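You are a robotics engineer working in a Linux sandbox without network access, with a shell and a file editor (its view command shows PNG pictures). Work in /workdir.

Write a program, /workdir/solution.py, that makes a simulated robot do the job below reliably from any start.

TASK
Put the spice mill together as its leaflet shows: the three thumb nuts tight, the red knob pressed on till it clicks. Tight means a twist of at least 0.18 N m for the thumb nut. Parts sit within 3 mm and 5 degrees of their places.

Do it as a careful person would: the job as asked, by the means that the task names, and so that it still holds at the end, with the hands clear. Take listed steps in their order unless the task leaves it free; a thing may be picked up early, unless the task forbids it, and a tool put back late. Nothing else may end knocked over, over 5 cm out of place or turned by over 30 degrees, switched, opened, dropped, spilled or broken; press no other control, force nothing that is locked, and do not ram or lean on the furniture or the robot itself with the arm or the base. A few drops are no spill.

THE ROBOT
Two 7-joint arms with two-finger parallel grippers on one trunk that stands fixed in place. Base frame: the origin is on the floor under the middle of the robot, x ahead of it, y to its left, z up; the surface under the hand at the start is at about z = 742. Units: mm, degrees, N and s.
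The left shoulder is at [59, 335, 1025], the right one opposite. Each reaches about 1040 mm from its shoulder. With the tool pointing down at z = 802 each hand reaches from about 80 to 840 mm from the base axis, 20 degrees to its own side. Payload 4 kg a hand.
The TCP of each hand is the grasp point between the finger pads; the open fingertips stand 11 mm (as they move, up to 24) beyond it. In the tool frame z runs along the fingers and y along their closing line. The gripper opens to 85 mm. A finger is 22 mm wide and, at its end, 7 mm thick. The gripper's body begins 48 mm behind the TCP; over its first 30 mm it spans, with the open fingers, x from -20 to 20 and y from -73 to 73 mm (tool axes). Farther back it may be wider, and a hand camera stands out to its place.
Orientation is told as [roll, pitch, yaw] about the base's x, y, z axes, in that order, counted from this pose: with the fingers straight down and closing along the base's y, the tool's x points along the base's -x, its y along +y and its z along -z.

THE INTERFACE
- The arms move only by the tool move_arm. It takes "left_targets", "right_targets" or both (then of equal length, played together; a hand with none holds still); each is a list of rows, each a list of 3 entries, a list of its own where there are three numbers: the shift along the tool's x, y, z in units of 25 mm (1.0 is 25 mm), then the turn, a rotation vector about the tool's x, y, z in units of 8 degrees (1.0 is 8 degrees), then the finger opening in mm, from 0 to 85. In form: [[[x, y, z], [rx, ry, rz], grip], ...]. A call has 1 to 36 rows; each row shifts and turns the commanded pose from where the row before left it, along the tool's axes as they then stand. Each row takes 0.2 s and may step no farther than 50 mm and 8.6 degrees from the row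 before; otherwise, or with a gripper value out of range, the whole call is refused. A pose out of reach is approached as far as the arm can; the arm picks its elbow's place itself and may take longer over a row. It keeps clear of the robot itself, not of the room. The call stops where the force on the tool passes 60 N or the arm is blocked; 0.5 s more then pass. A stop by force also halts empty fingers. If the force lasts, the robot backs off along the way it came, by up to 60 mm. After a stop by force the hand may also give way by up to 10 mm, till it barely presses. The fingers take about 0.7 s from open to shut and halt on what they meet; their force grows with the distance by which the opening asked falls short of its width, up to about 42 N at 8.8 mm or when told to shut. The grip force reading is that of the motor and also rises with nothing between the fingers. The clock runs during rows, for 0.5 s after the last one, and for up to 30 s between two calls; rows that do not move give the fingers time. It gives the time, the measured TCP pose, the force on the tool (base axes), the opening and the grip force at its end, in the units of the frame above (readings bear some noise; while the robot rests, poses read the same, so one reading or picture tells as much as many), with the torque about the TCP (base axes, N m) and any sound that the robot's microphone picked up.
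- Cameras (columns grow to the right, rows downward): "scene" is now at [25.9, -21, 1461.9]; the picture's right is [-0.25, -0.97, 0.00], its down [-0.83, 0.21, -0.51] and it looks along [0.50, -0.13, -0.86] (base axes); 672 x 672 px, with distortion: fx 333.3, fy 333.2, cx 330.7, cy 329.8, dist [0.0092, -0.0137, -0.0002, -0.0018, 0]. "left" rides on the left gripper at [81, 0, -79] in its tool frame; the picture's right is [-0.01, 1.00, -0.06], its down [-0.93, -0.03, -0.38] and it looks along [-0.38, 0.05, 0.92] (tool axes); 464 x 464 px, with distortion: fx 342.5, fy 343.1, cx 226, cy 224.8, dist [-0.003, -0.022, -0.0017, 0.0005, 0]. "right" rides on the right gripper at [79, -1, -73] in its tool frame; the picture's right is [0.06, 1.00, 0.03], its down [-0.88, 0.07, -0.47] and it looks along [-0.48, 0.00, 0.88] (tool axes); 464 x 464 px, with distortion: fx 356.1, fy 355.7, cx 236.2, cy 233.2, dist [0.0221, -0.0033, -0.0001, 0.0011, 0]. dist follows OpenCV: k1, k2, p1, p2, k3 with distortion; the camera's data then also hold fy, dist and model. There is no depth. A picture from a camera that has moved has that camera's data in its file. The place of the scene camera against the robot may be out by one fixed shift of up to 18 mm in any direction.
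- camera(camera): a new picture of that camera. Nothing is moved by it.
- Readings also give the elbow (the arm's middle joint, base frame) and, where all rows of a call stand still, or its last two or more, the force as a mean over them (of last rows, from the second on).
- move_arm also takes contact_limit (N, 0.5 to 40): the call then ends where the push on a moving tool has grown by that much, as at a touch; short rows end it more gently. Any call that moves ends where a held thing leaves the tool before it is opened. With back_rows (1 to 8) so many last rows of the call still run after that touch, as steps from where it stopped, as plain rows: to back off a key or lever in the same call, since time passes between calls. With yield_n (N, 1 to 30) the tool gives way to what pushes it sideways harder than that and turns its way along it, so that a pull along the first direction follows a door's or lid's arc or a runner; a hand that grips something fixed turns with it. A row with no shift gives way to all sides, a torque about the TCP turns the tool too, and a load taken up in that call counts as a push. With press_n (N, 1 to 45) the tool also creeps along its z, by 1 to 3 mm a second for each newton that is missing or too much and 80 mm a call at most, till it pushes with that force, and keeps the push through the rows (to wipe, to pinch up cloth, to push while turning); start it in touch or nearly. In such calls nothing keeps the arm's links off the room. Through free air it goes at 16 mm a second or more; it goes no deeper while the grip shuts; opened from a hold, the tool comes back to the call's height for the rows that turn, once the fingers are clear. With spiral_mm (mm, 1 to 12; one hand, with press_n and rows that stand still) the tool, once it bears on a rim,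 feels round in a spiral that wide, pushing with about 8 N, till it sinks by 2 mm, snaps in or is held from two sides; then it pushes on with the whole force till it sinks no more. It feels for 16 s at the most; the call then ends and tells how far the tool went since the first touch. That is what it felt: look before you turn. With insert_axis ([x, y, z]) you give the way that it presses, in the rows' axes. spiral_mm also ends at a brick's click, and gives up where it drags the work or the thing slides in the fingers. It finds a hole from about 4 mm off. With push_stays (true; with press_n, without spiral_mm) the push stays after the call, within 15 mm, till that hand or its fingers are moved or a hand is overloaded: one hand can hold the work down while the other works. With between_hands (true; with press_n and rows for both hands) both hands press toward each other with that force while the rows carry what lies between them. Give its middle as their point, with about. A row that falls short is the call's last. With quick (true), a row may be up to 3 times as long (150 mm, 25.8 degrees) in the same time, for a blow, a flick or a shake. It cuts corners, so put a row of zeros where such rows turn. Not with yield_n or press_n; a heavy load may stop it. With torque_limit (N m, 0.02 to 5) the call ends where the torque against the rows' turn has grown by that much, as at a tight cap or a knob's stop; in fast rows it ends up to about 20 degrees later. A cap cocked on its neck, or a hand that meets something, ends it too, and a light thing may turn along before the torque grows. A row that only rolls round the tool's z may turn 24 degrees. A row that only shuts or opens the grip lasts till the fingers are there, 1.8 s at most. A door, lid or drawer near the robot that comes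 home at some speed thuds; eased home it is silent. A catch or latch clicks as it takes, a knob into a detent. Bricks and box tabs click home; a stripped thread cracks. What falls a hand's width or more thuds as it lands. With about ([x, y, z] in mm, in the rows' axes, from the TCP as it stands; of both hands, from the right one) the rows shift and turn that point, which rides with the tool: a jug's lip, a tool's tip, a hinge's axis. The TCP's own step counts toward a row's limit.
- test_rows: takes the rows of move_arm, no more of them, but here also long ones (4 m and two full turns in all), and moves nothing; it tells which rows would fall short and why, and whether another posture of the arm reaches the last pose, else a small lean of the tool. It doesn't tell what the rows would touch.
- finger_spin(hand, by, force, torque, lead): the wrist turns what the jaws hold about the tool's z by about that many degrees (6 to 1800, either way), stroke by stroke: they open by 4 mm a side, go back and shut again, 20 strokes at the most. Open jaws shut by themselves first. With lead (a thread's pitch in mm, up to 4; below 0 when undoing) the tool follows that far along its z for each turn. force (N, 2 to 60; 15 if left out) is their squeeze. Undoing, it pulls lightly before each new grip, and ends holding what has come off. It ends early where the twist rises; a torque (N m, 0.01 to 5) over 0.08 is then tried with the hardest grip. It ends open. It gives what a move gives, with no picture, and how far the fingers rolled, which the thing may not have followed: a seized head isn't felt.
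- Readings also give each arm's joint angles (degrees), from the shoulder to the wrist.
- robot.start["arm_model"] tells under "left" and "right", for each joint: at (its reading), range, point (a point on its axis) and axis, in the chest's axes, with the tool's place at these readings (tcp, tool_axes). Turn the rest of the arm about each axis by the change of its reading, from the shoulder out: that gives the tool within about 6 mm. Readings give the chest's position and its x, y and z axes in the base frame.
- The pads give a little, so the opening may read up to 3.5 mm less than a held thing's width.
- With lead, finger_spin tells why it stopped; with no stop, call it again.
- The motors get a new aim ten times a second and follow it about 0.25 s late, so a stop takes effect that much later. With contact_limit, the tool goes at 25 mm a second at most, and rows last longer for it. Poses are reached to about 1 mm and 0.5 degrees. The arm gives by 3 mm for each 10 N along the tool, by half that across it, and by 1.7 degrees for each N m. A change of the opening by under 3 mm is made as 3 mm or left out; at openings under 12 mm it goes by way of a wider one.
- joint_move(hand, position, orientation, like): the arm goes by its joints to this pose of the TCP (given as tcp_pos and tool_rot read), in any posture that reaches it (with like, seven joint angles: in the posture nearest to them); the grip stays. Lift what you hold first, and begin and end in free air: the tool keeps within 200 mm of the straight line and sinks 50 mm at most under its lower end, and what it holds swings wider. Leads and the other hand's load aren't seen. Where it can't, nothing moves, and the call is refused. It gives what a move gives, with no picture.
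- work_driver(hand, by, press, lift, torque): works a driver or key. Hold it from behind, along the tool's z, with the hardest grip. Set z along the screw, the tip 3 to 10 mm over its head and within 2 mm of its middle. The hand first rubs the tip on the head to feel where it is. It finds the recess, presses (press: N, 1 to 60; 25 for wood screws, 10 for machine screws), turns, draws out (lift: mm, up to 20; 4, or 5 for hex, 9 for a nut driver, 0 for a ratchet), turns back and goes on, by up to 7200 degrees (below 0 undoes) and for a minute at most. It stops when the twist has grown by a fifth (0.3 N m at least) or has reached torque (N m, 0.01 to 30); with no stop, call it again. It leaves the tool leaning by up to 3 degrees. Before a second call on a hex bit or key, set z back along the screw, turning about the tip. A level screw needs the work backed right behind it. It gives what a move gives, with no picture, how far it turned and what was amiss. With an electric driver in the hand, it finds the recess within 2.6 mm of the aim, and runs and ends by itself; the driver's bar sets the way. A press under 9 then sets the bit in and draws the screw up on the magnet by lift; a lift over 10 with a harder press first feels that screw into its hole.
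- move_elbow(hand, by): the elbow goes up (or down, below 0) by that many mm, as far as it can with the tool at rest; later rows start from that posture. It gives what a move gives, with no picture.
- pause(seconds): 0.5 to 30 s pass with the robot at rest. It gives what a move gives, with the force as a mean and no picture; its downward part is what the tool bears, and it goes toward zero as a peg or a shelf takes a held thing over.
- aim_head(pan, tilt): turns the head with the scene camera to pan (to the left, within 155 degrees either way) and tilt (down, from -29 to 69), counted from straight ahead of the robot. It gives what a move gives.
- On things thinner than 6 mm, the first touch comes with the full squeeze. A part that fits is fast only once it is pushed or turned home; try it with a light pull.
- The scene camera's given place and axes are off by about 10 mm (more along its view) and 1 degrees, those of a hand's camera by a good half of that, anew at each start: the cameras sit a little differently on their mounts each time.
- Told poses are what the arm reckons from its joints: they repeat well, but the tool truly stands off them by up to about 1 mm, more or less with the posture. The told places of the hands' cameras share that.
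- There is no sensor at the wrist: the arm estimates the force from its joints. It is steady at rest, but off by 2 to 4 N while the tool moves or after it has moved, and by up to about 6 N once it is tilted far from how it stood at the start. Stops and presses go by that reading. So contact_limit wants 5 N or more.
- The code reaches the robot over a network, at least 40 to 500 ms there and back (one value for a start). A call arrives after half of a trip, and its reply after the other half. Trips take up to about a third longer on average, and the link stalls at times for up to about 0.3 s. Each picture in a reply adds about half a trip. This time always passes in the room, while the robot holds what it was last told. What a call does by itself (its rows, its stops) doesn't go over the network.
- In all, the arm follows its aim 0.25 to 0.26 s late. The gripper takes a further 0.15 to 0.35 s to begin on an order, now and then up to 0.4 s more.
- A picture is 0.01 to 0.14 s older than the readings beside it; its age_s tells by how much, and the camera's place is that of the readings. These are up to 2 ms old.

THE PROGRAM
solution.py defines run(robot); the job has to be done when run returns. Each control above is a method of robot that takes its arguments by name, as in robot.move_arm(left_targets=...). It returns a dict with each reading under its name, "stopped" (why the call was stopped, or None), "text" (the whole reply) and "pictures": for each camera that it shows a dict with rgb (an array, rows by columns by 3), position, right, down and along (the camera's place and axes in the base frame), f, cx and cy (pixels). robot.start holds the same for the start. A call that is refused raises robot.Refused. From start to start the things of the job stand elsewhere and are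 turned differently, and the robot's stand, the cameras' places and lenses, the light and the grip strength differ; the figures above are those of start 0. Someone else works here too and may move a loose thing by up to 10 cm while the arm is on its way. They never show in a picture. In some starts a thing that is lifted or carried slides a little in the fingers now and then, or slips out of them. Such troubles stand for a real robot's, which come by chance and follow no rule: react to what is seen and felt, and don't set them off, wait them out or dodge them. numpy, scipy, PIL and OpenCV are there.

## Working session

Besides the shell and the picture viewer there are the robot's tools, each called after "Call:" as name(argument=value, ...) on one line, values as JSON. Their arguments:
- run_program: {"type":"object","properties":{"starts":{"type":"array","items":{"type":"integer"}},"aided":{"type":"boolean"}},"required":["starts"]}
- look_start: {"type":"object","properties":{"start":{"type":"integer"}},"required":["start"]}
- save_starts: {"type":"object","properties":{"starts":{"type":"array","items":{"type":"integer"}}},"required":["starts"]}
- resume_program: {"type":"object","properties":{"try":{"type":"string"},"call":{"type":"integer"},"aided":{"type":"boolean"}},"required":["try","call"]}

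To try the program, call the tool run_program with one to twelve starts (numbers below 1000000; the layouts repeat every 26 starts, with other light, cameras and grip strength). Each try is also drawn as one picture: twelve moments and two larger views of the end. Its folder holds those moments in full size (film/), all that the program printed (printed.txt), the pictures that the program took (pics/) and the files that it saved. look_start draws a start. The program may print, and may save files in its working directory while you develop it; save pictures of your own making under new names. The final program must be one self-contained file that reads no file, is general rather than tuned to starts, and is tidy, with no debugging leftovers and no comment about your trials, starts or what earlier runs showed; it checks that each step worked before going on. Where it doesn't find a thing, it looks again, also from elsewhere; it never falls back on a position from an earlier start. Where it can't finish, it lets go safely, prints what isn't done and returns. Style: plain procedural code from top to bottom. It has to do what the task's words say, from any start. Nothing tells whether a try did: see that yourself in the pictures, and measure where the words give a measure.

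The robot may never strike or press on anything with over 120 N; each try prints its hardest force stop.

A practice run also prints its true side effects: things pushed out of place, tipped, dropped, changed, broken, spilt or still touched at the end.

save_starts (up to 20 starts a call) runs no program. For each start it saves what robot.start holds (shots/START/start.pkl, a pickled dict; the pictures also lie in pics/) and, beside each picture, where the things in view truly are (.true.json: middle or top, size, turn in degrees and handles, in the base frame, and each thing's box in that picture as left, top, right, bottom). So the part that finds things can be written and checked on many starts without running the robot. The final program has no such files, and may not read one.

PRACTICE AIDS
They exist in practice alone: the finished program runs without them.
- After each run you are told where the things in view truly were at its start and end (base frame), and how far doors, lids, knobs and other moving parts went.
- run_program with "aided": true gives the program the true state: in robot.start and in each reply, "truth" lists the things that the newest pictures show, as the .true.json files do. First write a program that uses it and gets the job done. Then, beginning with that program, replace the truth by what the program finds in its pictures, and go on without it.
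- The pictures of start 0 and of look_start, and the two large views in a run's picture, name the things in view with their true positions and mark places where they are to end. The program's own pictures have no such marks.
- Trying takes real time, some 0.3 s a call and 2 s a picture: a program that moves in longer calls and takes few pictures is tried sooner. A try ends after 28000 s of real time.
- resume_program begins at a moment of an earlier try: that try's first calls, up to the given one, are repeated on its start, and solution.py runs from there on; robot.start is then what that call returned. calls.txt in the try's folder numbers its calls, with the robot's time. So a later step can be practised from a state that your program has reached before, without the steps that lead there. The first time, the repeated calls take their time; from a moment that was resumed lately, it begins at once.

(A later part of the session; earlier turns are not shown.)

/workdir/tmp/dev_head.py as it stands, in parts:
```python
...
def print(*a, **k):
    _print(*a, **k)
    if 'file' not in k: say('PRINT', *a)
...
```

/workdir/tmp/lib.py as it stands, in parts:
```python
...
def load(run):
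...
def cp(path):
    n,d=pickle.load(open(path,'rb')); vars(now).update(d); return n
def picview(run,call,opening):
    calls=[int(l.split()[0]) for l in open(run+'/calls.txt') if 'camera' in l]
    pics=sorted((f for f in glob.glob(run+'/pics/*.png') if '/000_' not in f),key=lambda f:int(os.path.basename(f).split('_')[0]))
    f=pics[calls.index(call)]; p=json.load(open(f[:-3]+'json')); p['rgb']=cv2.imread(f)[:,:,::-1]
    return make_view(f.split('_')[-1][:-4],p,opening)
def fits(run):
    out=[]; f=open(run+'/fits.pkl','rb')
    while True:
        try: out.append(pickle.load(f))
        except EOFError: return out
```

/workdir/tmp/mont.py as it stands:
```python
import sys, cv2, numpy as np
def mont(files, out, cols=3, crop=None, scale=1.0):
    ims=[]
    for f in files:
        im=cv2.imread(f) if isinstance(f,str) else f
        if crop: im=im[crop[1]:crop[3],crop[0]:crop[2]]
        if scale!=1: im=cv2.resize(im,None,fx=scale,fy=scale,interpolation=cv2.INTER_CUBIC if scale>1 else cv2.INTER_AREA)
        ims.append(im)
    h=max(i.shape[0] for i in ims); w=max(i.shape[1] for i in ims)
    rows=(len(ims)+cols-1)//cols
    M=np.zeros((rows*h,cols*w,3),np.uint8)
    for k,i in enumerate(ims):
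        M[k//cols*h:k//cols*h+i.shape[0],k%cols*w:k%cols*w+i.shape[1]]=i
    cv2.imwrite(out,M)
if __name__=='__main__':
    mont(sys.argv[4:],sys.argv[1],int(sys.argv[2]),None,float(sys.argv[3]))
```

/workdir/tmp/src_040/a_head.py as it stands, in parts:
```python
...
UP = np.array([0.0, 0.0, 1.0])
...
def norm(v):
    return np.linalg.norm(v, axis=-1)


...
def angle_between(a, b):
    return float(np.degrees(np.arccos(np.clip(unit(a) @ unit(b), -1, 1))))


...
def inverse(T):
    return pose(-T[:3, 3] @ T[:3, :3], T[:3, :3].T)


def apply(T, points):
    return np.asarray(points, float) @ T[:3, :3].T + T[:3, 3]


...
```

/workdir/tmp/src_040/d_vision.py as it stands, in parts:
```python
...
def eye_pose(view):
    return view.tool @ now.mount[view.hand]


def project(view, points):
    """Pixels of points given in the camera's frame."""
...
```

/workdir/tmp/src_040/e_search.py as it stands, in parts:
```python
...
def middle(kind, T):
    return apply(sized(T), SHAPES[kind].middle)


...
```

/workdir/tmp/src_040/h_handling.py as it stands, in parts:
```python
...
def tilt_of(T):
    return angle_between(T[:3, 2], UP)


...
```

```bash
cd /workdir && cat tmp/lib.py tmp/ed.py tmp/v2.py tmp/v8.py tmp/mk.sh tmp/final.sh; cat tmp/dev_head.py
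```

```text
import os
os.environ['OMP_NUM_THREADS']='1'; os.environ['OPENBLAS_NUM_THREADS']='1'
import glob, pickle, sys, time
sys.path.insert(0,'/workdir/tmp')
from mont import mont
for _f in sorted(glob.glob('/workdir/src/*.py')):
    exec(compile(open(_f).read(), _f, 'exec'))
np.set_printoptions(precision=2, suppress=True, linewidth=200)
def say(*a): print(*[round(float(x),2) if isinstance(x,(float,np.floating)) else x for x in a],flush=True)
def true_off(*a): return ""
CEN={'body':(0,-10,77),'drawer':(0,-8,17),'ring':(0,0,9),'cone':(0,0,15),'sleeve':(0,0,20),'hopper':(0,0,27.5),'cover':(0,0,9.5),'crank':(39.5,0,11),'nut':(0,0,7),'knob':(0,0,16.7)}
def load(run):
    d=pickle.load(open(run+'/data.pkl','rb'))
    now.mount={}; V=[]; now.wood={h:[] for h in HANDS}
    for e in d['views']:
        if e['hand'] not in now.mount or e['tag']=='fingers': now.mount[e['hand']]=inverse(e['tool'])@camera_pose(e['pic'])
    now.told_mount=dict(now.mount)
    for e in d['views']:
        v=make_view(e['hand'],e['pic'],e['opening']); v.tag=e['tag']; V.append(v)
    bt=[t for t in d['truth'] if t['name'].endswith('body')][0]
    s=sum(bt['size'])/(180+130+154)
    T=[]
    for t in d['truth']:
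        k=t['name'].split()[-1]
        if k in CEN:
            R=turn((0,0,t['yaw']))
            T.append(SimpleNamespace(kind=k,pose=pose(np.array(t['centre'])-s*R@CEN[k],R),centre=np.array(t['centre'])))
    return V,T,s,bt['foot_top_z'][0]
def draw(view,seens,N=None,gamma=.7):
    im=(255*(view.rgb[:,:,::-1]/255.).clip(0,1)**gamma).astype(np.uint8)
    P=np.vstack([s.pixels for s in seens])
    if N is None: M=np.array([[1.,0,0],[0,1,0]]); N=232
    else:
        lo,hi=P.min(0),P.max(0); c=(lo+hi)/2; r=(hi-lo).max()*.55+5
        M=np.array([[N/r,0,N-c[0]*N/r],[0,N/r,N-c[1]*N/r]])
    im=cv2.warpAffine(im,M,(2*N,2*N),flags=cv2.INTER_CUBIC)
    for s,col in zip(seens,[(255,255,0),(0,255,0),(255,0,255),(0,0,255)]*9):
        for q in s.pixels@M[:,:2].T+M[:,2]: cv2.circle(im,(int(round(q[0])),int(round(q[1]))),1,col,-1)
    return im
RUNS=sorted(glob.glob('/workdir/runs/011_*'))
OLD=sorted(glob.glob('/workdir/runs/009_*')+glob.glob('/workdir/runs/010_*'))
def calibrated(run):
    V,T,s,z=load(run); now.scale=s; now.table=z
    FV=[]
    for h in HANDS:
        F=[v for v in V if v.hand==h and v.tag=='survey']+[v for v in V if v.hand==h and v.tag=='fingers'][:2]
        sc,sh=slide([sighting(v,finger_shape(v.opening),inverse(now.mount[h])) for v in (F[-3:] if len(F)>5 else F[-1:])],grid(13,1.3,18))
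        m0=now.mount[h]; m=shifted(m0,-sh@F[-1].tool[:3,:3])
        x=fit([(v,finger_shape(v.opening),None) for v in F],lambda x:[inverse(moved_by(m,x))]*len(F),[5,5,5,.1,.1,.1],(5,4,3,2,2))
        now.mount[h]=moved_by(m,x); FV+=F[-4:]
    mf=dict(now.mount); now.mf=mf
    B=[v for v in V if v.tag=='body']
    b=[t for t in T if t.kind=='body'][0]; b.pose[2,3]=z
    def state(x):
        return {h:moved_by(mf[h],x[6*i:6*i+6]) for i,h in enumerate(HANDS)}, moved_by(b.pose,[*x[12:15],0,0,x[15]]), s+x[16]/100
    def placings(x):
        m,P,sc=state(x)
        return [inverse(shifted(v.tool,x[17+3*i:20+3*i])@m[v.hand])@sized(P,sc) for i,v in enumerate(B)]+[inverse(m[v.hand]) for v in FV]
    x=fit([(v,SHAPES['body'],[]) for v in B]+[(v,finger_shape(v.opening),None) for v in FV],placings,[5,5,5,1,1,1]*2+[9,9,9,9,9]+[.3]*24,(8,6,4,3,2,2))
    now.mount,b.pose,now.scale=state(x); now.table=b.pose[2,3]
    return V,T
import json
def cp(path):
    n,d=pickle.load(open(path,'rb')); vars(now).update(d); return n
def picview(run,call,opening):
    calls=[int(l.split()[0]) for l in open(run+'/calls.txt') if 'camera' in l]
    pics=sorted((f for f in glob.glob(run+'/pics/*.png') if '/000_' not in f),key=lambda f:int(os.path.basename(f).split('_')[0]))
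    f=pics[calls.index(call)]; p=json.load(open(f[:-3]+'json')); p['rgb']=cv2.imread(f)[:,:,::-1]
    return make_view(f.split('_')[-1][:-4],p,opening)
def fits(run):
    out=[]; f=open(run+'/fits.pkl','rb')
    while True:
        try: out.append(pickle.load(f))
        except EOFError: return out

def sub(path, old, new, count=1):
    path='/workdir/src/'+path; s=open(path).read()
    assert old in s, (path, old)
    open(path,'w').write(s.replace(old,new,count))
def cut(path, start, end, new):
    path='/workdir/src/'+path; s=open(path).read()
    i=s.index(start); j=s.index(end,i) if end else len(s)
    open(path,'w').write(s[:i]+new+s[j:])
exec(open('/workdir/tmp/lib.py').read())
def pv(f,o=85):
    p=json.load(open(f[:-3]+'json')); p['rgb']=cv2.imread(f)[:,:,::-1]
    return make_view(f.split('_')[-1][:-4],p,o)
ims=[]
for run in sorted(glob.glob('runs/034*')):
    cp(run+'/cp_01.pkl')
    t=([t for f in fits(run) for t in f['truth'] if 'leaflet' in t['name']]+[dict(centre=(881,-283),size=390,yaw=None)])[0]
    now.mount['scene']=now.told_mount['scene']=np.eye(4)
    pics=sorted((f for f in glob.glob(run+'/pics/*.png') if '/000_' not in f),key=lambda f:int(os.path.basename(f).split('_')[0]))
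    S=pv([f for f in pics if 'scene' in f][0]); V=[pv(f) for f in pics[8:20]]
    print(run, t['centre'], t['size'], t['yaw'])
    for H in (280,297,315,325):
        LEAFLET = drawing([rectangle(-210, 210, 0, H, 0), rectangle(71.8, 166.3, 9.2, 73.4, 0)[::3]])
        T0 = pose((830, 0, now.table), turn(-90 * UP) @ turn((70, 0, 0)))
        g=grid(480,8); g=g[abs(g[:,0])<170]
        s, T = fit_leaflet([S], T0, g, range(-18, 19, 3), np.linspace(0.88, 1.12, 9))
        if H==315: ims.append(draw(S,[sighting(S,LEAFLET,inverse(eye_pose(S))@T)],N=232))
        c=lambda T:(T @ pose(R=turn((-70, 0, 0))) @ pose((0, 96, 0)))[:2,3]
        _, T2 = fit_leaflet(V, T, grid(75, 2.5), range(-8, 9), np.linspace(0.93, 1.07, 13))
        s2, T2 = fit_leaflet(V, T2, grid(3, 1), np.linspace(-1, 1, 7), np.linspace(0.99, 1.01, 7))
        print('   ',H, round(s,2), c(T), round(bearing(T[:3,0])), round(420*norm(T[:3,0])),'|',round(s2,2), c(T2), round(bearing(T2[:3,0]),1), round(420*norm(T2[:3,0])),flush=True)
mont(ims,'tmp/m.png',3)
exec(open('/workdir/tmp/lib.py').read())
ims=[]
for run in sys.argv[1:]:
    cp(run+'/cp_01.pkl')
    im=np.zeros((*MAP.shape[:2],3),np.uint8); im[...,0]=np.clip(now.clutter*3,0,255); im[...,1]=np.clip(height_map(besides(),0)*20,0,255)
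    ims.append(np.ascontiguousarray(im.transpose(1,0,2)[::-1,::-1]))
    if len(sys.argv)<4:
        for t in now.things: print(t.kind, None if t.pose is None else (middle(t.kind,t.pose).round(), round(tilt_of(t.pose))))
mont(ims,'tmp/m.png',min(len(ims),3))
#!/bin/sh
cd /workdir && cat src/*.py tmp/dev_head.py tmp/$1.py > solution.py && python3 -m py_compile solution.py && echo ok
#!/bin/sh
cd /workdir && cat src/*.py | grep -v '^ *say(' > solution.py && python3 -m py_compile solution.py && python3 tmp/lint.py

import time, pickle, os, traceback
np.set_printoptions(precision=2, suppress=True, linewidth=200, legacy='1.25')
DEV = SimpleNamespace(calls=0, log=[], n=0)
LOG = open('log.txt', 'a'); JOINTS = open('joints.txt', 'a')
def held_truth(T):
    th = getattr(now, 'carried', None)
    t = true_of(th.kind if th else 'nut', T[:3, 3])
    if t is None or (not th and norm(np.array(t['centre']) - T[:3, 3]) > 40): return ''
    return '%s %s tilt %s yaw %s' % (t['name'].split()[-1], np.round(apply(inverse(T), t['centre']), 1), t.get('tilt'), t['yaw'])
class Spy:
    def __init__(self, robot):
        self._r = robot; self.start = robot.start; self.Refused = robot.Refused
    def __getattr__(self, name):
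        def call(**kw):
            r = getattr(self._r, name)(**kw); DEV.calls += 1; DEV.truth = r.get('truth') or []
            if name != 'camera':
                h = kw.get('hand') or ('left' if 'left_targets' in kw else 'right')
                T = pose(r[h + '_tcp_pos'], hand_axes(r[h + '_tool_rot'][2] - 180, r[h + '_tool_rot'][1], r[h + '_tool_rot'][0]))
                print(DEV.calls, name, h[0], np.round(r[h + '_tcp_pos']).astype(int), np.round(r[h + '_tool_rot']).astype(int), np.round(r[h + '_joint angles']).astype(int),
                      'off', np.round(r[h + '_joint angles'] - posture(h, T)).astype(int), int(norm(stretch(h, T))), 'open', r[h + '_opening'], r[h + '_grip_force'], 'F', r[h + '_force'], held_truth(T), file=JOINTS, flush=True)
                extra = {k: v for k, v in kw.items() if not k.endswith('_targets')}
                lines = [l for l in r['text'].split('\n') if l.strip() and not l.startswith(('time', 'left_', 'right_', 'chest', 'head', 'left joints', 'right joints'))]
                if r.get('stopped') or lines or name != 'move_arm':
                    h = kw.get('hand') or ('left' if 'left_targets' in kw else 'right')
                    say('   >', name, extra, ' | '.join(lines).replace("the force on the tool changed by as much as was asked; the commanded pose now lies on the row's line, as far along as the tool got", 'touch')[:420], r.get(h + '_force'))
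            return r
        return call
def say(*a):
    a = [round(float(x), 2) if isinstance(x, (float, np.floating)) else np.round(x) if isinstance(x, tuple) and all(isinstance(y, float) for y in x) else x for x in a]
    print('%4d %4.0f' % (DEV.calls, now.reply.get('time', 0)), *a, flush=True, file=LOG)
def draw(view, seens, N=None, gamma=.7):
    im = (255 * (view.rgb[:, :, ::-1] / 255.).clip(0, 1) ** gamma).astype(np.uint8)
    P = np.vstack([s.pixels for s in seens])
    if N is None or not len(P): M = np.array([[1., 0, 0], [0, 1, 0]]); N = 232
    else:
        lo, hi = P.min(0), P.max(0); c = (lo + hi) / 2; r = (hi - lo).max() * .6 + 8
        M = np.array([[N / r, 0, N - c[0] * N / r], [0, N / r, N - c[1] * N / r]])
    im = cv2.warpAffine(im, M, (2 * N, 2 * N), flags=cv2.INTER_CUBIC)
    for s, col in zip(seens, [(255, 255, 0), (0, 255, 0), (255, 0, 255), (0, 0, 255)] * 9):
        for q in s.pixels @ M[:, :2].T + M[:, 2]: cv2.circle(im, (int(round(q[0])), int(round(q[1]))), 1, col, -1)
    return im
_refine = refine
def checkpoint(name):
    d = {k: v for k, v in vars(now).items() if k not in ('robot', 'reply')}
    pickle.dump((DEV.calls, d), open('cp_%s.pkl' % name, 'wb')); say('checkpoint', name)
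def restore(robot, path):
    DEV.calls, d = pickle.load(open(path, 'rb')); vars(now).update(d); now.robot, now.reply = robot, robot.start

_make_view = make_view
def make_view(hand, picture, opening):
    v = _make_view(hand, picture, opening); v.call = DEV.calls; return v
FITS = open('fits.pkl', 'ab')
def refine(kind, T, views, others, *a, **k):
    import sys
    score, F = _refine(kind, T, views, others, *a, **k)
    f = sys._getframe(1); names = []
    while f is not None: names.append(f.f_code.co_name); f = f.f_back
    who = names[1] if names[0] == 'home_in' else names[0]
    if 'search' not in names and views:
        DEV.n += 1
        say('  fit', DEV.n, who, kind, '%.2f' % score, middle(kind, F) - middle(kind, T), turn_vector(F[:3, :3] @ T[:3, :3].T), true_off(kind, F))
        cv2.imwrite('f%03d_%s_%s.jpg' % (DEV.n, who, kind), draw(views[-1], [sight(views[-1], kind, F, others)], None if kind == 'body' else 160))
        pickle.dump(dict(n=DEV.n, who=who, kind=kind, T=T, F=F, views=[(v.call, v.opening) for v in views], others=[(o.kind, o.pose) for o in others], truth=DEV.truth), FITS); FITS.flush()
    return score, F
DEV.truth = []
def true_of(kind, near):
    ts = [t for t in DEV.truth if t['name'].endswith(kind)]
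    return min(ts, key=lambda t: norm(np.array(t['centre']) - near)) if ts else None
def true_off(kind, F):
    t = true_of(kind, middle(kind, F))
    return '' if t is None else 'true %s tilt %s' % (np.round(np.array(t['centre']) - middle(kind, F), 1), t.get('tilt'))
_print = print
def print(*a, **k):
    _print(*a, **k)
    if 'file' not in k: say('PRINT', *a)
_carry_out = carry_out
def carry_out(step, *arguments):
    try:
        _carry_out(step, *arguments)
    except GiveUp: raise
    except Exception:
        say(traceback.format_exc()); raise GiveUp('bug')
    DEV.step = getattr(DEV, 'step', 0) + 1
    checkpoint('%02d' % DEV.step); say('DONE', step.__name__, *arguments[:1])
def report():
    b = true_of('body', np.zeros(3))
    if b is None: return
    s = sum(b['size']) / 464; R = turn(b['yaw'] * UP); o = np.array(b['centre']) - s * R @ (0, -10, 77)
    for t in DEV.truth:
        if t['name'].split()[-1] in SHAPES and t is not b:
            say('END', t['name'], np.round((np.array(t['centre']) - o) @ R / s, 1), wrap(t['yaw'] - b['yaw']), t['tilt'])
```

```bash
cd /workdir && cat runs/040_start39/log.txt | head -60; ls runs/040_start39; grep -h "inspect nut" runs/*/log.txt | cut -c1-170; grep -l "inspect nut" runs/*/log.txt
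```

```text
   2    1    > joint_move {'hand': 'right', 'position': [480.0, -520.0, 1072.0], 'orientation': [0.0, 0.0, 180.0], 'like': [-23.72212389963999, 20.55197375214452, 0.0, 76.28436155551039, -0.0, 83.16366472005907, 23.72212389963999]}  [-0.7, -0.5, -0.7]
  31   49    > move_elbow {'hand': 'left', 'by': 25.1637787113375}  [-1.6, -0.5, 0.0]
  38   59    > joint_move {'hand': 'left', 'position': [480.0, 520.0, 1022.0], 'orientation': [0.0, 0.0, 180.0], 'like': [-23.72212389963999, 21.889876372272244, 0.0, 83.58150962461576, 0.0, 74.52861404124712, 23.722123899640003]}  [-0.8, -1.2, -0.2]
  46   76    > move_elbow {'hand': 'right', 'by': 26.68160854810708}  [-0.8, 0.9, 0.4]
  53   95    > joint_move {'hand': 'right', 'position': [480.0, -520.0, 1070.3339091224575], 'orientation': [0.0, 0.0, 180.0], 'like': [-23.72212389963999, 20.580352067074337, 0.0, 76.54843897947731, -0.0, 82.87120898147582, 23.722123899639985]}  [-0.1, -0.2, -0.1]
  61  115    > move_elbow {'hand': 'right', 'by': 37.08892533400035}  [-0.5, -0.8, 0.3]
  65  127    > move_elbow {'hand': 'left', 'by': 19.4764948285665}  [-1.0, -0.8, -1.8]
  72  139    > move_elbow {'hand': 'left', 'by': 20.36617763900108}  [0.9, 0.4, -0.6]
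  75  146    > joint_move {'hand': 'left', 'position': [480.0, 520.0, 1018.4549075456788], 'orientation': [0.0, 0.0, 180.0], 'like': [-23.72212389963999, 22.021883323084523, 0.0, 84.05220697324367, 0.0, 73.92590974263096, 23.722123899639996]}  [-0.2, 0.3, -2.1]
  76  148    > aim_head {'pan': 0, 'tilt': 45}  [-0.5, -0.3, -0.4]
  77  149 leaflet 0.63 [807.    62.5  738.45] -89.33 387.59 None
  77  149 checkpoint 01
  77  149 DONE take_stock
  77  149 checkpoint 02
  77  149 DONE make_room
  79  183   fit 1 look_at drawer 0.56 [-0.46 -0.08 -0.25] [ 0.   -0.   -0.09] true [1.  0.6 0. ] tilt 0
  79  183   fit 2 look_at drawer 0.57 [-0.27 -0.05 -0.3 ] [ 0.   -0.   -0.02] true [1.3 0.7 0.3] tilt 0
  82  187   fit 3 look_at drawer 0.60 [ 0.   -0.06  0.13] [ 0.   -0.   -0.06] true [1.3 0.7 0.2] tilt 0
  82  187   fit 4 look_at drawer 0.59 [-0.02 -0.01 -0.02] [ 0.   -0.   -0.02] true [1.3 0.8 0.2] tilt 0
  88  196   fit 5 measure_hold drawer 0.54 [ 0.44 -0.06 -0.02] [ 0.04 -0.03  0.2 ] true [0.9 0.8 0.1] tilt 0
  88  196   fit 6 measure_hold drawer 0.55 [-0.24 -0.05  0.2 ] [-0.02  0.07 -0.  ] true [0.9 0.8 0.4] tilt 0
  88  196    hold drawer 0.0 0.54 0.55 [ 0.39 -0.06 -0.32] 0.21
  92  205   fit 7 measure_hold drawer 0.44 [ 0.16 -0.03  0.03] [-0.06  0.02  0.14] true [0.4 1.4 0.6] tilt 0
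  92  205   fit 8 measure_hold drawer 0.43 [0.13 0.01 0.29] [ 0. -0. -0.] true [0.4 1.6 0.8] tilt 0
  92  205    hold drawer 0.54 0.44 0.43 [ 0.16 -0.17 -0.17] 0.15
  92  205   fit 9 measure body 0.60 [-0.34  0.29 -0.15] [0.   0.   0.19] true [1.1 0.4 0.1] tilt 0
  92  205   fit 10 measure body 0.61 [-0.38 -0.51 -0.35] [0.  0.  0.2] true [1.1 0.4 0.3] tilt 0
  92  205   fit 11 measure body 0.61 [-0.08 -0.04 -0.27] [0.   0.   0.02] true [1.1 0.5 0.4] tilt 0
 102  221   fit 12 measure body 0.58 [0.28 0.36 0.29] [-0.  0. -0.] true [1.6 0.9 0.1] tilt 0
 102  221   fit 13 measure body 0.58 [-0.45 -0.37  0.3 ] [-0.    0.   -0.01] true [1.6 0.8 0.1] tilt 0
 102  221   fit 14 measure body 0.58 [0.08 0.09 0.11] [-0.  0.  0.] true [ 1.6  0.8 -0.1] tilt 0
 105  226    > move_arm {'contact_limit': 6} stopped in row 33 (left hand): touch [1.3, 0.0, -1.7]
 106  235 drawer short 1.99
 110  240   fit 15 gap_of drawer 0.57 [ 0.02 -0.51 -0.  ] [ 0.01  0.02 -0.  ] true [2.4 1.9 1.6] tilt 0
 110  240    gap drawer [-1.05 -0.7  -0.37] 0.57
 110  240 checkpoint 03
 110  240 DONE shut_drawer
 112  244    > move_elbow {'hand': 'left', 'by': 29.37972922663721}  [-0.3, -1.4, -2.7]
 113  246   fit 16 look_at ring 0.65 [ 0.09 -0.07 -0.01] [0. 0. 0.] true [ 0.1  0.4 -0.1] tilt 0
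 113  246   fit 17 look_at ring 0.65 [ 0.    0.   -0.03] [0. 0. 0.] true [ 0.1  0.4 -0.1] tilt 0
 116  251   fit 18 look_at ring 0.64 [ 0.25  0.26 -0.07] [0.   0.   0.01] true [-0.2  0.1  0. ] tilt 0
 116  251   fit 19 look_at ring 0.64 [-0.12 -0.09 -0.13] [0. 0. 0.] true [-0.1  0.2  0.2] tilt 0
 124  260   fit 20 measure_hold ring 0.61 [ 0.15 -0.09  0.02] [ 0.01  0.   -0.  ] true [0.1 0.7 0.7] tilt 0
 124  260   fit 21 measure_hold ring 0.63 [-0.01 -0.08  0.03] [-0.29 -0.29  0.  ] true [ 1.2 -0.3  1.1] tilt 0
 124  260    hold ring 0.0 0.61 0.63 [-0.93  0.89 -0.31] 11.6
 126  267    > move_elbow {'hand': 'left', 'by': 43.40827220595111}  [-0.4, -1.6, -1.4]
 127  269   fit 22 measure_hold ring 0.54 [-0.33 -0.07 -0.  ] [-0.01 -0.02 -0.  ] true [-0.1  0.7  0.5] tilt 1
 127  269   fit 23 measure_hold ring 0.61 [0.23 0.05 0.71] [-0.    0.06 -0.  ] true [-0.4  0.6  0.2] tilt 1
 127  269    hold ring 0.61 0.54 0.61 [-0.04 -0.02  0.34] 2.96
 130  272   fit 24 measure_hold ring 0.54 [0.02 0.06 0.  ] [ 0.   -0.03 -0.  ] true [ 0.2 -0.2  0.5] tilt 1
 130  272   fit 25 measure_hold ring 0.58 [ 0.01 -0.02  0.17] [-0.02  0.26 -0.  ] true [-0.1 -0.2  0.2] tilt 1
 130  272    hold ring 0.54 0.54 0.58 [0.29 0.06 0.31] 2.77
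 130  272   fit 26 measure body 0.59 [-0.03 -0.14 -0.05] [ 0.    0.   -0.11] true [ 0.8  0.1 -0. ] tilt 0
 130  272   fit 27 measure body 0.59 [ 0.73  0.64 -0.1 ] [ 0.   0.  -0.1] true [0.8 0.1 0. ] tilt 0
 130  272   fit 28 measure body 0.59 [ 0.   -0.   -0.04] [0. 0. 0.] true [0.8 0.1 0. ] tilt 0
 139  287    left -2.01
 142  290   fit 29 gap_of ring 0.61 [-0.08  0.11 -0.81] [0. 0. 0.] true [ 0.7  0.4 -0.4] tilt 0
 142  290    gap ring [0.62 0.11 0.69] 0.61
 142  290 checkpoint 04
 142  290 DONE stack ring
calls.txt
cp_01.pkl
cp_02.pkl
cp_03.pkl
cp_04.pkl
f001_look_at_drawer.jpg
f002_look_at_drawer.jpg
f003_look_at_drawer.jpg
f004_look_at_drawer.jpg
f005_measure_hold_drawer.jpg
f006_measure_hold_drawer.jpg
f007_measure_hold_drawer.jpg
f008_measure_hold_drawer.jpg
f009_measure_body.jpg
f010_measure_body.jpg
f011_measure_body.jpg
f012_measure_body.jpg
f013_measure_body.jpg
f014_measure_body.jpg
f015_gap_of_drawer.jpg
f016_look_at_ring.jpg
f017_look_at_ring.jpg
f018_look_at_ring.jpg
f019_look_at_ring.jpg
f020_measure_hold_ring.jpg
f021_measure_hold_ring.jpg
f022_measure_hold_ring.jpg
f023_measure_hold_ring.jpg
f024_measure_hold_ring.jpg
f025_measure_hold_ring.jpg
f026_measure_body.jpg
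f027_measure_body.jpg
f028_measure_body.jpg
f029_gap_of_ring.jpg
film
film.png
fits.pkl
joints.txt
leaflet.png
log.txt
pics
printed.txt
solution.py
 383  816   fit 134 inspect nut 0.72 [-0.15 -0.27  0.12] [-0.   -0.    0.01] true [ 1.  -0.3  0.4] tilt 0
 383  816   fit 135 inspect nut 0.72 [-0.1  -0.26  0.1 ] [-0.   -0.    0.01] true [ 1.  -0.3  0.4] tilt 0
 383  816   fit 136 inspect nut 0.53 [0.19 0.23 0.12] [-0. -0.  0.] true [ 0.8 -0.2  0.2] tilt 0
 383  816   fit 137 inspect nut 0.53 [0.21 0.25 0.11] [-0. -0.  0.] true [ 0.8 -0.2  0.2] tilt 0
 383  816 inspect nut 0.72 0.0 true [ 1.  -0.3  0.4] tilt 0
 276  552   fit 94 inspect nut 0.67 [ 0.3  -0.02  0.42] [-0. -0.  0.] true [-0.4  0.9  0.9] tilt 0
 276  552   fit 95 inspect nut 0.67 [0.3  0.   0.42] [-0.   -0.    0.01] true [-0.4  0.8  1. ] tilt 0
 276  552   fit 96 inspect nut 0.45 [-0.1   0.01  0.09] [ 0. -0.  0.] true [-0.7  0.7  1.3] tilt 0
 276  552   fit 97 inspect nut 0.46 [-0.09  0.    0.1 ] [ 0. -0.  0.] true [-0.8  0.7  1.3] tilt 0
 276  552 inspect nut 0.67 0.0 true [-0.4  0.9  0.9] tilt 0
 461  989   fit 157 inspect nut 0.61 [ 0.27 -0.38 -0.1 ] [-0.  0. -0.] true [-0.1  1.  -0.5] tilt 0
 461  989   fit 158 inspect nut 0.62 [ 0.26 -0.41 -0.12] [-0.  0.  0.] true [-0.2  1.  -0.4] tilt 0
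 461  989   fit 159 inspect nut 0.48 [0.23 0.16 0.13] [-0.    0.   -0.01] true [-0.2  1.  -0.8] tilt 0
 461  989   fit 160 inspect nut 0.48 [0.23 0.14 0.12] [-0.    0.   -0.01] true [-0.2  1.1 -0.8] tilt 0
 461  989 inspect nut 0.62 0.0 true [-0.2  1.  -0.4] tilt 0
 491 1044   fit 170 inspect nut 0.73 [ 0.35  0.25 -0.21] [-0.  0. -0.] true [-0.2  0.7 -0.4] tilt 0
 491 1044   fit 171 inspect nut 0.74 [ 0.36  0.25 -0.18] [-0. -0. -0.] true [-0.2  0.7 -0.4] tilt 0
 491 1044   fit 172 inspect nut 0.52 [-0.2   0.2  -0.07] [-0.   -0.   -0.01] true [-0.4  0.9 -0.6] tilt 0
 491 1044   fit 173 inspect nut 0.52 [-0.18  0.19 -0.06] [-0.   -0.   -0.01] true [-0.4  0.9 -0.6] tilt 0
 491 1044   fit 174 inspect nut 0.12 [-0.13 -0.05 -0.16] [-0.  -0.   0.2] true [-4.6 -2.9 -6.4] tilt 0
 491 1044 inspect nut 0.74 0.0 true [-0.2  0.7 -0.4] tilt 0
 365  822   fit 118 inspect nut 0.50 [-0.09  0.07 -0.61] [0.   0.   0.01] true [-1.  -2.  -0.5] tilt 0
 365  822   fit 119 inspect nut 0.51 [-0.09  0.08 -0.6 ] [0.   0.   0.01] true [-1.  -2.  -0.6] tilt 0
 365  822   fit 120 inspect nut 0.44 [-0.25 -0.19  0.16] [ 0. -0.  0.] true [-0.9 -1.6 -1.5] tilt 0
 365  822   fit 121 inspect nut 0.44 [-0.22 -0.21  0.16] [ 0. -0.  0.] true [-0.8 -1.6 -1.5] tilt 0
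 365  822 inspect nut 0.51 0.0 true [-1.  -2.  -0.6] tilt 0
 227  417   fit 74 inspect nut 0.66 [ 0.02 -0.04  0.29] [-0. -0. -0.] true [ 0.6 -0.1  0.2] tilt 0
 227  417   fit 75 inspect nut 0.66 [-0.01 -0.03  0.33] [ 0. -0. -0.] true [ 0.5 -0.1  0.2] tilt 0
 227  417   fit 76 inspect nut 0.48 [ 0.09 -0.07  0.13] [-0.   -0.   -0.01] true [ 0.4 -0.   0.4] tilt 0
 227  417   fit 77 inspect nut 0.49 [ 0.12 -0.08  0.13] [-0.   -0.   -0.01] true [ 0.4 -0.   0.4] tilt 0
 227  417 inspect nut 0.66 0.0 true [ 0.6 -0.1  0.2] tilt 0
 301  632   fit 102 inspect nut 0.61 [ 0.12  0.01 -0.01] [-0. -0.  0.] 
 301  632   fit 103 inspect nut 0.62 [ 0.11 -0.01 -0.02] [-0. -0.  0.] 
 301  632   fit 104 inspect nut 0.49 [ 0.02 -0.01 -0.27] [-0. -0. -0.] 
 301  632   fit 105 inspect nut 0.49 [ 0.04 -0.02 -0.28] [-0. -0.  0.] 
 301  632   fit 106 inspect nut 0.13 [-0.15 -0.07 -0.01] [-0.    0.   -0.04] 
 301  632   fit 107 inspect nut 0.17 [ 0.07  0.04 -0.1 ] [0.   0.   1.57] 
 301  632 inspect nut 0.62 180.0 
 337  704   fit 117 inspect nut 0.59 [ 0.2  -0.08  0.05] [-0. -0.  0.] 
 337  704   fit 118 inspect nut 0.58 [ 0.19 -0.06  0.04] [-0. -0.  0.] 
 337  704   fit 119 inspect nut 0.50 [-0.28 -0.11 -0.38] [-0. -0. -0.] 
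 337  704   fit 120 inspect nut 0.51 [-0.29 -0.13 -0.47] [-0.  0. -0.] 
 337  704 inspect nut 0.59 180.0 
 460 1120   fit 157 inspect nut 0.48 [-0.3   0.05  0.28] [-0.   -0.   -1.13] 
 460 1120   fit 158 inspect nut 0.42 [-0.35 -0.23  0.32] [-0.   -0.   -0.42] 
 460 1120   fit 159 inspect nut 0.19 [-0.07  0.07  0.02] [-0.  0.  0.] 
 460 1120   fit 160 inspect nut 0.18 [-0.09  0.1   0.01] [-0.  0.  0.] 
 460 1120   fit 161 inspect nut 0.19 [-0.1  -0.03 -0.06] [-0.  0.  0.] 
 460 1120   fit 162 inspect nut 0.20 [-0.07 -0.19  0.09] [-0.  0.  0.] 
 460 1120 inspect nut 0.48 90.0 
 491 1186   fit 174 inspect nut 0.48 [ 0.21 -0.03  0.59] [0.   0.   0.13] 
 491 1186   fit 175 inspect nut 0.42 [ 0.13 -0.02  0.44] [0.   0.   0.57] 
 491 1186   fit 176 inspect nut 0.21 [-0.06 -0.01 -0.21] [0. 0. 0.] 
 491 1186   fit 177 inspect nut 0.22 [-0.06 -0.05 -0.18] [-0. -0.  0.] 
 491 1186   fit 178 inspect nut 0.20 [-0.22 -0.01 -0.1 ] [ 0. -0.  0.] 
 491 1186   fit 179 inspect nut 0.21 [ 0.   -0.05 -0.01] [ 0. -0.  0.] 
 491 1186 inspect nut 0.48 90.0 
 530 1275   fit 191 inspect nut 0.49 [0.12 0.01 0.48] [0.   0.   0.77] 
 530 1275   fit 192 inspect nut 0.21 [-0.07 -0.08 -0.07] [-0.  0.  0.] 
 530 1275   fit 193 inspect nut 0.21 [-0.06 -0.11 -0.07] [-0.  0.  0.] 
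 530 1275   fit 194 inspect nut 0.40 [-0.2  -0.59  0.45] [0.   0.   0.39] 
 530 1275   fit 195 inspect nut 0.18 [-0.1   0.09  0.04] [ 0. -0.  0.] 
 530 1275   fit 196 inspect nut 0.18 [-0.14  0.01  0.02] [ 0. -0.  0.] 
 530 1275 inspect nut 0.55 88.13 
 726 1890   fit 270 inspect nut 0.51 [-0.06  0.06  0.33] [ 0.  -0.   0.3] true [-0.1 -0.3 -0.4] tilt 90
 726 1890   fit 271 inspect nut 0.22 [-0.06 -0.03  0.  ] [ 0.  0. -0.] true [0.6 1.6 5.5] tilt 90
 726 1890   fit 272 inspect nut 0.21 [-0.01 -0.04 -0.03] [ 0. -0. -0.] true [0.5 1.6 5.5] tilt 90
 726 1890   fit 273 inspect nut 0.39 [ 0.4  -0.17  0.23] [ 0.   -0.    0.21] true [ 2.3  3.3 -0.4] tilt 90
 726 1890   fit 274 inspect nut 0.19 [0.03 0.02 0.05] [-0.  0. -0.] true [2.8 4.6 5.3] tilt 90
 726 1890   fit 275 inspect nut 0.19 [-0.06 -0.06  0.01] [-0. -0.  0.] true [2.1 4.6 5.4] tilt 90
 726 1890 inspect nut 0.51 90.0 true [-0.1 -0.3 -0.4] tilt 90
 483 1306   fit 177 inspect nut 0.70 [0.08 0.23 0.74] [-0. -0.  0.] true [-0.2  0.1 -0.8] tilt 0
 483 1306   fit 178 inspect nut 0.70 [0.08 0.25 0.77] [-0. -0. -0.] true [-0.2  0.1 -0.8] tilt 0
 483 1306   fit 179 inspect nut 0.50 [ 0.18 -0.36  0.37] [-0.  0. -0.] true [-0.3  0.2 -0.6] tilt 0
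 483 1306   fit 180 inspect nut 0.49 [0.19 0.21 0.24] [-0.   -0.   -0.01] true [-0.2  0.4 -0.5] tilt 0
 483 1306 inspect nut 0.7 0.0 true [-0.2  0.1 -0.8] tilt 0
 501 1292   fit 182 inspect nut 0.70 [-0.03 -0.19  0.55] [-0. -0.  0.] true [ 0.1 -0.2 -0.9] tilt 0
 501 1292   fit 183 inspect nut 0.70 [-0.01 -0.18  0.54] [-0. -0.  0.] true [ 0.1 -0.2 -0.9] tilt 0
 501 1292   fit 184 inspect nut 0.50 [ 0.18 -0.27  0.26] [-0.   -0.   -0.01] true [ 0.  -0.1 -0.6] tilt 0
 501 1292   fit 185 inspect nut 0.50 [ 0.17 -0.31  0.27] [-0.   -0.   -0.01] true [ 0.1 -0.1 -0.6] tilt 0
 501 1292 inspect nut 0.7 0.0 true [ 0.1 -0.2 -0.9] tilt 0
 113  229   fit 9 inspect nut 0.36 [-0.27  0.11  0.39] [ 0.   -0.    2.63] true [ 1.4 -0.1  0.7] tilt 90
 113  229   fit 10 inspect nut 0.21 [-0.02 -0.1   0.08] [-0. -0.  0.] true [0.5 0.7 6.9] tilt 90
 113  229   fit 11 inspect nut 0.20 [0.22 0.24 0.06] [-0.  0. -0.] true [1.  1.1 6.9] tilt 90
 113  229   fit 12 inspect nut 0.19 [ 0.04  0.02 -0.18] [0. 0. 0.] true [-0.6  2.9  7.1] tilt 90
 113  229   fit 13 inspect nut 0.19 [ 0.01  0.12 -0.15] [ 0. -0.  0.] true [-0.7  2.7  7. ] tilt 90
 113  229 inspect nut 0.36 90.0 true [ 1.4 -0.1  0.7] tilt 90
 420  954   fit 140 inspect nut 0.56 [0.47 0.16 0.79] [-0.  0. -0.] true [ 1.3 -0.4  0.1] tilt 0
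 420  954   fit 141 inspect nut 0.56 [0.47 0.16 0.8 ] [-0.  0. -0.] true [ 1.3 -0.4  0.1] tilt 0
 420  954   fit 142 inspect nut 0.38 [-0.09 -0.1   0.29] [-0.    0.   -0.01] true [ 1.1 -0.2  0.6] tilt 0
 420  954   fit 143 inspect nut 0.37 [-0.12 -0.12  0.23] [-0.   -0.   -0.01] true [ 1.1 -0.1  0.6] tilt 0
 420  954 inspect nut 0.56 0.0 true [ 1.3 -0.4  0.1] tilt 0
 539 1342   fit 198 inspect nut 0.68 [0.25 0.04 0.13] [-0.  0. -0.] true [0.2 0.3 0.2] tilt 0
 539 1342   fit 199 inspect nut 0.68 [0.23 0.02 0.14] [-0.  0.  0.] true [0.2 0.3 0.2] tilt 0
 539 1342   fit 200 inspect nut 0.54 [ 0.23 -0.14  0.27] [-0.   -0.   -0.01] true [0.2 0.4 0.1] tilt 0
 539 1342   fit 201 inspect nut 0.54 [ 0.26 -0.15  0.23] [-0.   -0.   -0.01] true [0.2 0.5 0.2] tilt 0
 539 1342 inspect nut 0.68 0.0 true [0.2 0.3 0.2] tilt 0
 568 1398   fit 211 inspect nut 0.68 [ 0.12 -0.04 -0.07] [-0.  0. -0.] true [ 0.1 -0.6  0.4] tilt 0
 568 1398   fit 212 inspect nut 0.69 [ 0.11 -0.05 -0.06] [-0.  0. -0.] true [ 0.1 -0.6  0.4] tilt 0
 568 1398   fit 213 inspect nut 0.56 [0.15 0.04 0.11] [ 0.   -0.   -0.01] true [ 0.1 -0.5  0.3] tilt 0
 568 1398   fit 214 inspect nut 0.56 [0.2  0.02 0.11] [ 0.   -0.   -0.01] true [ 0.1 -0.5  0.3] tilt 0
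 568 1398 inspect nut 0.69 0.0 true [ 0.1 -0.6  0.4] tilt 0
 684 1603   fit 256 inspect nut 0.73 [ 0.04 -0.1  -0.06] [ 0. -0.  0.] true [1.  0.1 0.7] tilt 0
 684 1603   fit 257 inspect nut 0.73 [ 0.04 -0.11 -0.08] [ 0. -0.  0.] true [1.  0.2 0.7] tilt 0
 684 1603   fit 258 inspect nut 0.54 [ 0.17 -0.32  0.15] [-0.  0. -0.] true [0.9 0.1 0.7] tilt 0
 684 1603   fit 259 inspect nut 0.54 [0.17 0.35 0.16] [-0. -0. -0.] true [0.9 0.2 0.7] tilt 0
 684 1603 inspect nut 0.73 0.0 true [1.  0.1 0.7] tilt 0
  99  239   fit 4 inspect nut 0.64 [ 0.21 -0.21  0.29] [-0. -0.  0.] true [-0.3 -0.7 -0.3] tilt 0
  99  239   fit 5 inspect nut 0.64 [ 0.22 -0.21  0.29] [-0. -0.  0.] true [-0.4 -0.7 -0.3] tilt 0
  99  239   fit 6 inspect nut 0.50 [-0.26 -0.18  0.04] [-0.   -0.   -0.01] true [-0.6 -0.7 -0.3] tilt 0
  99  239   fit 7 inspect nut 0.50 [-0.2  -0.2   0.01] [-0.   -0.   -0.01] true [-0.7 -0.7 -0.3] tilt 0
  99  239 inspect nut 0.64 0.0 true [-0.3 -0.7 -0.3] tilt 0
 263  590   fit 84 inspect nut 0.69 [0.19 0.03 0.32] [-0.   -0.    0.01] true [-0.8  0.1 -0.2] tilt 0
 263  590   fit 85 inspect nut 0.68 [0.2  0.02 0.32] [-0.   -0.    0.01] true [-0.8  0.1 -0.2] tilt 0
 263  590   fit 86 inspect nut 0.52 [0.32 0.08 0.09] [-0. -0. -0.] true [-0.9  0.1 -0.3] tilt 0
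 263  590   fit 87 inspect nut 0.51 [ 0.37 -0.04  0.1 ] [-0. -0. -0.] true [-1.   0.1 -0.4] tilt 0
 263  590 inspect nut 0.69 0.0 true [-0.8  0.1 -0.2] tilt 0
 335  737   fit 122 inspect nut 0.49 [ 0.16 -0.23  0.32] [-0.    0.    1.86] true [-1.  -0.4 -0. ] tilt 90
 335  737   fit 123 inspect nut 0.22 [-0.16 -0.02 -0.04] [-0.  0. -0.] true [1.7 3.2 5.9] tilt 90
 335  737   fit 124 inspect nut 0.22 [-0.11  0.04 -0.03] [-0.  0. -0.] true [1.6 3.  5.9] tilt 90
 335  737   fit 125 inspect nut 0.45 [ 0.58 -0.08  0.04] [ 0.   -0.    2.23] true [2.  2.7 0.2] tilt 90
 335  737   fit 126 inspect nut 0.17 [-0.1   0.03 -0.  ] [ 0. -0.  0.] true [-1.1 -0.4  5.8] tilt 90
 335  737   fit 127 inspect nut 0.17 [-0.12 -0.08 -0.06] [ 0. -0.  0.] true [-1.  -0.4  5.9] tilt 90
 335  737 inspect nut 0.49 90.0 true [-1.  -0.4 -0. ] tilt 90
 383  928   fit 123 inspect nut 0.52 [0.01 0.16 0.14] [ 0. -0.  0.] true [-1.1 -0.3  0.1] tilt 180
 383  928   fit 124 inspect nut 0.52 [0.02 0.2  0.15] [ 0. -0.  0.] true [-1.1 -0.4  0. ] tilt 180
 383  928   fit 125 inspect nut 0.52 [ 0.16  0.05 -0.2 ] [0. 0. 0.] true [-1.1 -0.6  0.7] tilt 180
 383  928   fit 126 inspect nut 0.52 [ 0.15  0.04 -0.2 ] [0. 0. 0.] true [-1.1 -0.6  0.7] tilt 180
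 383  928 inspect nut 0.52 0.0 true [-1.1 -0.6  0.7] tilt 180
 531 1202   fit 190 inspect nut 0.66 [ 0.28 -0.24  0.29] [-0.    0.    0.01] true [ 0.3  0.1 -0.4] tilt 0
 531 1202   fit 191 inspect nut 0.66 [ 0.28 -0.25  0.3 ] [-0.    0.    0.01] true [ 0.4  0.1 -0.4] tilt 0
 531 1202   fit 192 inspect nut 0.45 [-0.27 -0.23  0.22] [-0. -0.  0.] true [ 0.1  0.3 -0.6] tilt 0
 531 1202   fit 193 inspect nut 0.45 [-0.23 -0.23  0.24] [-0. -0.  0.] true [ 0.1  0.3 -0.6] tilt 0
 531 1202 inspect nut 0.66 0.0 true [ 0.3  0.1 -0.4] tilt 0
 564 1269   fit 203 inspect nut 0.67 [ 0.19 -0.03  0.31] [-0.  0. -0.] true [ 0.3 -0.1 -0.4] tilt 0
 564 1269   fit 204 inspect nut 0.67 [ 0.18 -0.01  0.32] [-0.  0. -0.] true [ 0.4 -0.2 -0.4] tilt 0
 564 1269   fit 205 inspect nut 0.51 [0.43 0.06 0.22] [-0. -0. -0.] true [ 0.4 -0.1 -0.6] tilt 0
 564 1269   fit 206 inspect nut 0.52 [0.43 0.04 0.21] [-0. -0. -0.] true [ 0.3 -0.1 -0.6] tilt 0
 564 1269 inspect nut 0.67 0.0 true [ 0.4 -0.2 -0.4] tilt 0
runs/027_start11/log.txt
runs/028_start1/log.txt
runs/028_start12/log.txt
runs/029_start27/log.txt
runs/029_start28/log.txt
runs/029_start36/log.txt
runs/033_start13/log.txt
runs/034_start13/log.txt
runs/034_start17/log.txt
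runs/040_start40/log.txt
runs/040_start42/log.txt
runs/040_start43/log.txt
runs/040_start48/log.txt
runs/040_start50/log.txt
```

```bash
cd /workdir && cat > tmp/w1.py <<'EOF'
exec(open('/workdir/tmp/lib.py').read())
# collect nut inspections
cases=[]
for run in sorted(glob.glob('runs/0[234]*')):
    if not os.path.exists(run+'/fits.pkl') or not os.path.exists(run+'/cp_01.pkl'): continue
    try: F=fits(run)
    except Exception as e: print(run,e); continue
    seen=set()
    for f in F:
        if f['kind']=='nut' and f['who']=='inspect' and tuple(f['views']) not in seen:
            seen.add(tuple(f['views']))
            cp(run+'/cp_01.pkl')
            ts=[t for t in f['truth'] if t['name'].endswith('nut')]
            t=min(ts,key=lambda t:norm(np.array(t['centre'])-middle('nut',f['F']))) if ts else None
            print(run,f['n'],f['views'],round(tilt_of(f['F'])),t and t.get('tilt'))
            cases.append((run,f,t and t.get('tilt')))
pickle.dump(cases,open('tmp/nutcases.pkl','wb'))
EOF
python3 tmp/w1.py
```

```text
runs/027_start11 134 [(376, 84.7), (380, 84.7), (383, 84.7), (378, 84.7)] 0 0
runs/028_start1 94 [(273, 85.2), (269, 85.2), (276, 85.2), (271, 85.2)] 0 0
runs/028_start12 157 [(458, 85.2), (461, 85.2), (452, 85.2), (455, 85.2)] 0 0
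runs/028_start12 170 [(491, 85.2), (488, 85.2), (483, 85.2), (485, 85.2)] 0 0
runs/028_start12 172 [(491, 85.2), (483, 85.2), (488, 85.2), (485, 85.2)] 180 0
runs/028_start12 174 [(488, 85.2), (483, 85.2), (491, 85.2), (485, 85.2)] 90 0
runs/029_start27 118 [(357, 85.2), (362, 85.2), (365, 85.2), (360, 85.2)] 0 0
runs/029_start28 74 [(224, 85.1), (227, 85.1), (220, 85.1), (222, 85.1)] 0 0
runs/029_start36 102 [(294, 85.2), (298, 85.2), (301, 85.2), (296, 85.2)] 180 None
runs/029_start36 103 [(294, 85.2), (301, 85.2), (298, 85.2), (296, 85.2)] 180 None
runs/029_start36 106 [(301, 85.2), (294, 85.2), (298, 85.2), (296, 85.2)] 90 None
runs/029_start36 117 [(334, 85.2), (337, 85.2), (328, 85.2), (331, 85.2)] 180 None
runs/029_start36 157 [(457, 84.8), (460, 84.8), (452, 84.8), (455, 84.8)] 90 None
runs/029_start36 158 [(460, 84.8), (457, 84.8), (452, 84.8), (455, 84.8)] 90 None
runs/029_start36 174 [(488, 85.2), (491, 84.8), (484, 84.8), (486, 84.8)] 90 None
runs/029_start36 175 [(491, 84.8), (484, 84.8), (488, 85.2), (486, 84.8)] 90 None
runs/029_start36 191 [(530, 85.2), (523, 85.2), (527, 85.2), (525, 85.2)] 90 None
runs/029_start36 192 [(523, 85.2), (530, 85.2), (527, 85.2), (525, 85.2)] 0 None
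runs/029_start36 270 [(717, 85.2), (723, 85.2), (720, 85.2), (726, 85.2)] 90 90
runs/033_start13 177 [(480, 85.1), (483, 85.1), (474, 85.1), (477, 85.1)] 0 0
runs/034_start13 182 [(498, 84.7), (492, 84.7), (501, 84.7), (495, 84.7)] 0 0
runs/034_start17 9 [(110, 84.8), (113, 84.8), (104, 84.8), (107, 84.8)] 90 90
runs/034_start17 10 [(110, 84.8), (104, 84.8), (113, 84.8), (107, 84.8)] 0 90
runs/034_start17 140 [(417, 85.1), (420, 85.1), (411, 85.1), (414, 85.1)] 0 0
runs/034_start17 142 [(420, 85.1), (417, 85.1), (411, 85.1), (414, 85.1)] 180 0
runs/040_start40 198 [(532, 84.8), (537, 84.8), (539, 84.8), (535, 84.8)] 0 0
runs/040_start40 211 [(566, 85.2), (568, 85.2), (562, 85.2), (564, 85.2)] 0 0
runs/040_start42 256 [(678, 85.1), (682, 84.7), (684, 85.1), (680, 85.1)] 0 0
runs/040_start43 4 [(99, 85.0), (96, 85.0), (91, 85.0), (93, 85.0)] 0 0
runs/040_start43 84 [(263, 85.0), (254, 85.0), (260, 85.0), (257, 85.0)] 0 0
runs/040_start43 122 [(332, 84.6), (328, 84.6), (335, 84.6), (330, 84.6)] 90 90
runs/040_start43 123 [(328, 84.6), (335, 84.6), (332, 84.6), (330, 84.6)] 0 90
runs/040_start48 123 [(377, 85.2), (374, 85.2), (380, 85.2), (383, 85.2)] 180 180
runs/040_start50 190 [(522, 85.2), (528, 85.2), (531, 85.2), (525, 85.2)] 0 0
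runs/040_start50 203 [(561, 85.2), (556, 85.2), (564, 85.2), (559, 85.2)] 0 0
runs/040_start50 205 [(556, 85.2), (561, 85.2), (564, 85.2), (559, 85.2)] 180 0
```

```bash
cd /workdir && cat > tmp/w2.py <<'EOF'
exec(open('/workdir/tmp/lib.py').read())
cases=pickle.load(open('tmp/nutcases.pkl','rb'))
want=[('040_start48',123),('029_start36',102),('029_start36',117),('029_start27',118),('040_start50',190),('034_start17',140)]
ims=[]
for run,f,t in cases:
    if (run[5:],f['n']) in want:
        cp(run+'/cp_01.pkl')
        for c,o in sorted(f['views']):
            v=picview(run,c,o)
            q=project(v,apply(inverse(eye_pose(v)),middle('nut',f['F'])))
            r=36;N=120
            M=np.array([[N/r,0,N-q[0]*N/r],[0,N/r,N-q[1]*N/r]])
            im=cv2.warpAffine(v.rgb[:,:,::-1],M,(2*N,2*N),flags=cv2.INTER_CUBIC)
            e=eye_pose(v)[:3,3]-middle('nut',f['F'])
            cv2.putText(im,'%s %d d%d'%(run[9:],angle_between(e,UP),norm(e)),(3,14),0,.45,(0,255,255),1)
            ims.append(im)
mont(ims,'tmp/m.png',4)
EOF
python3 tmp/w2.py
```

```text
(no output)
```

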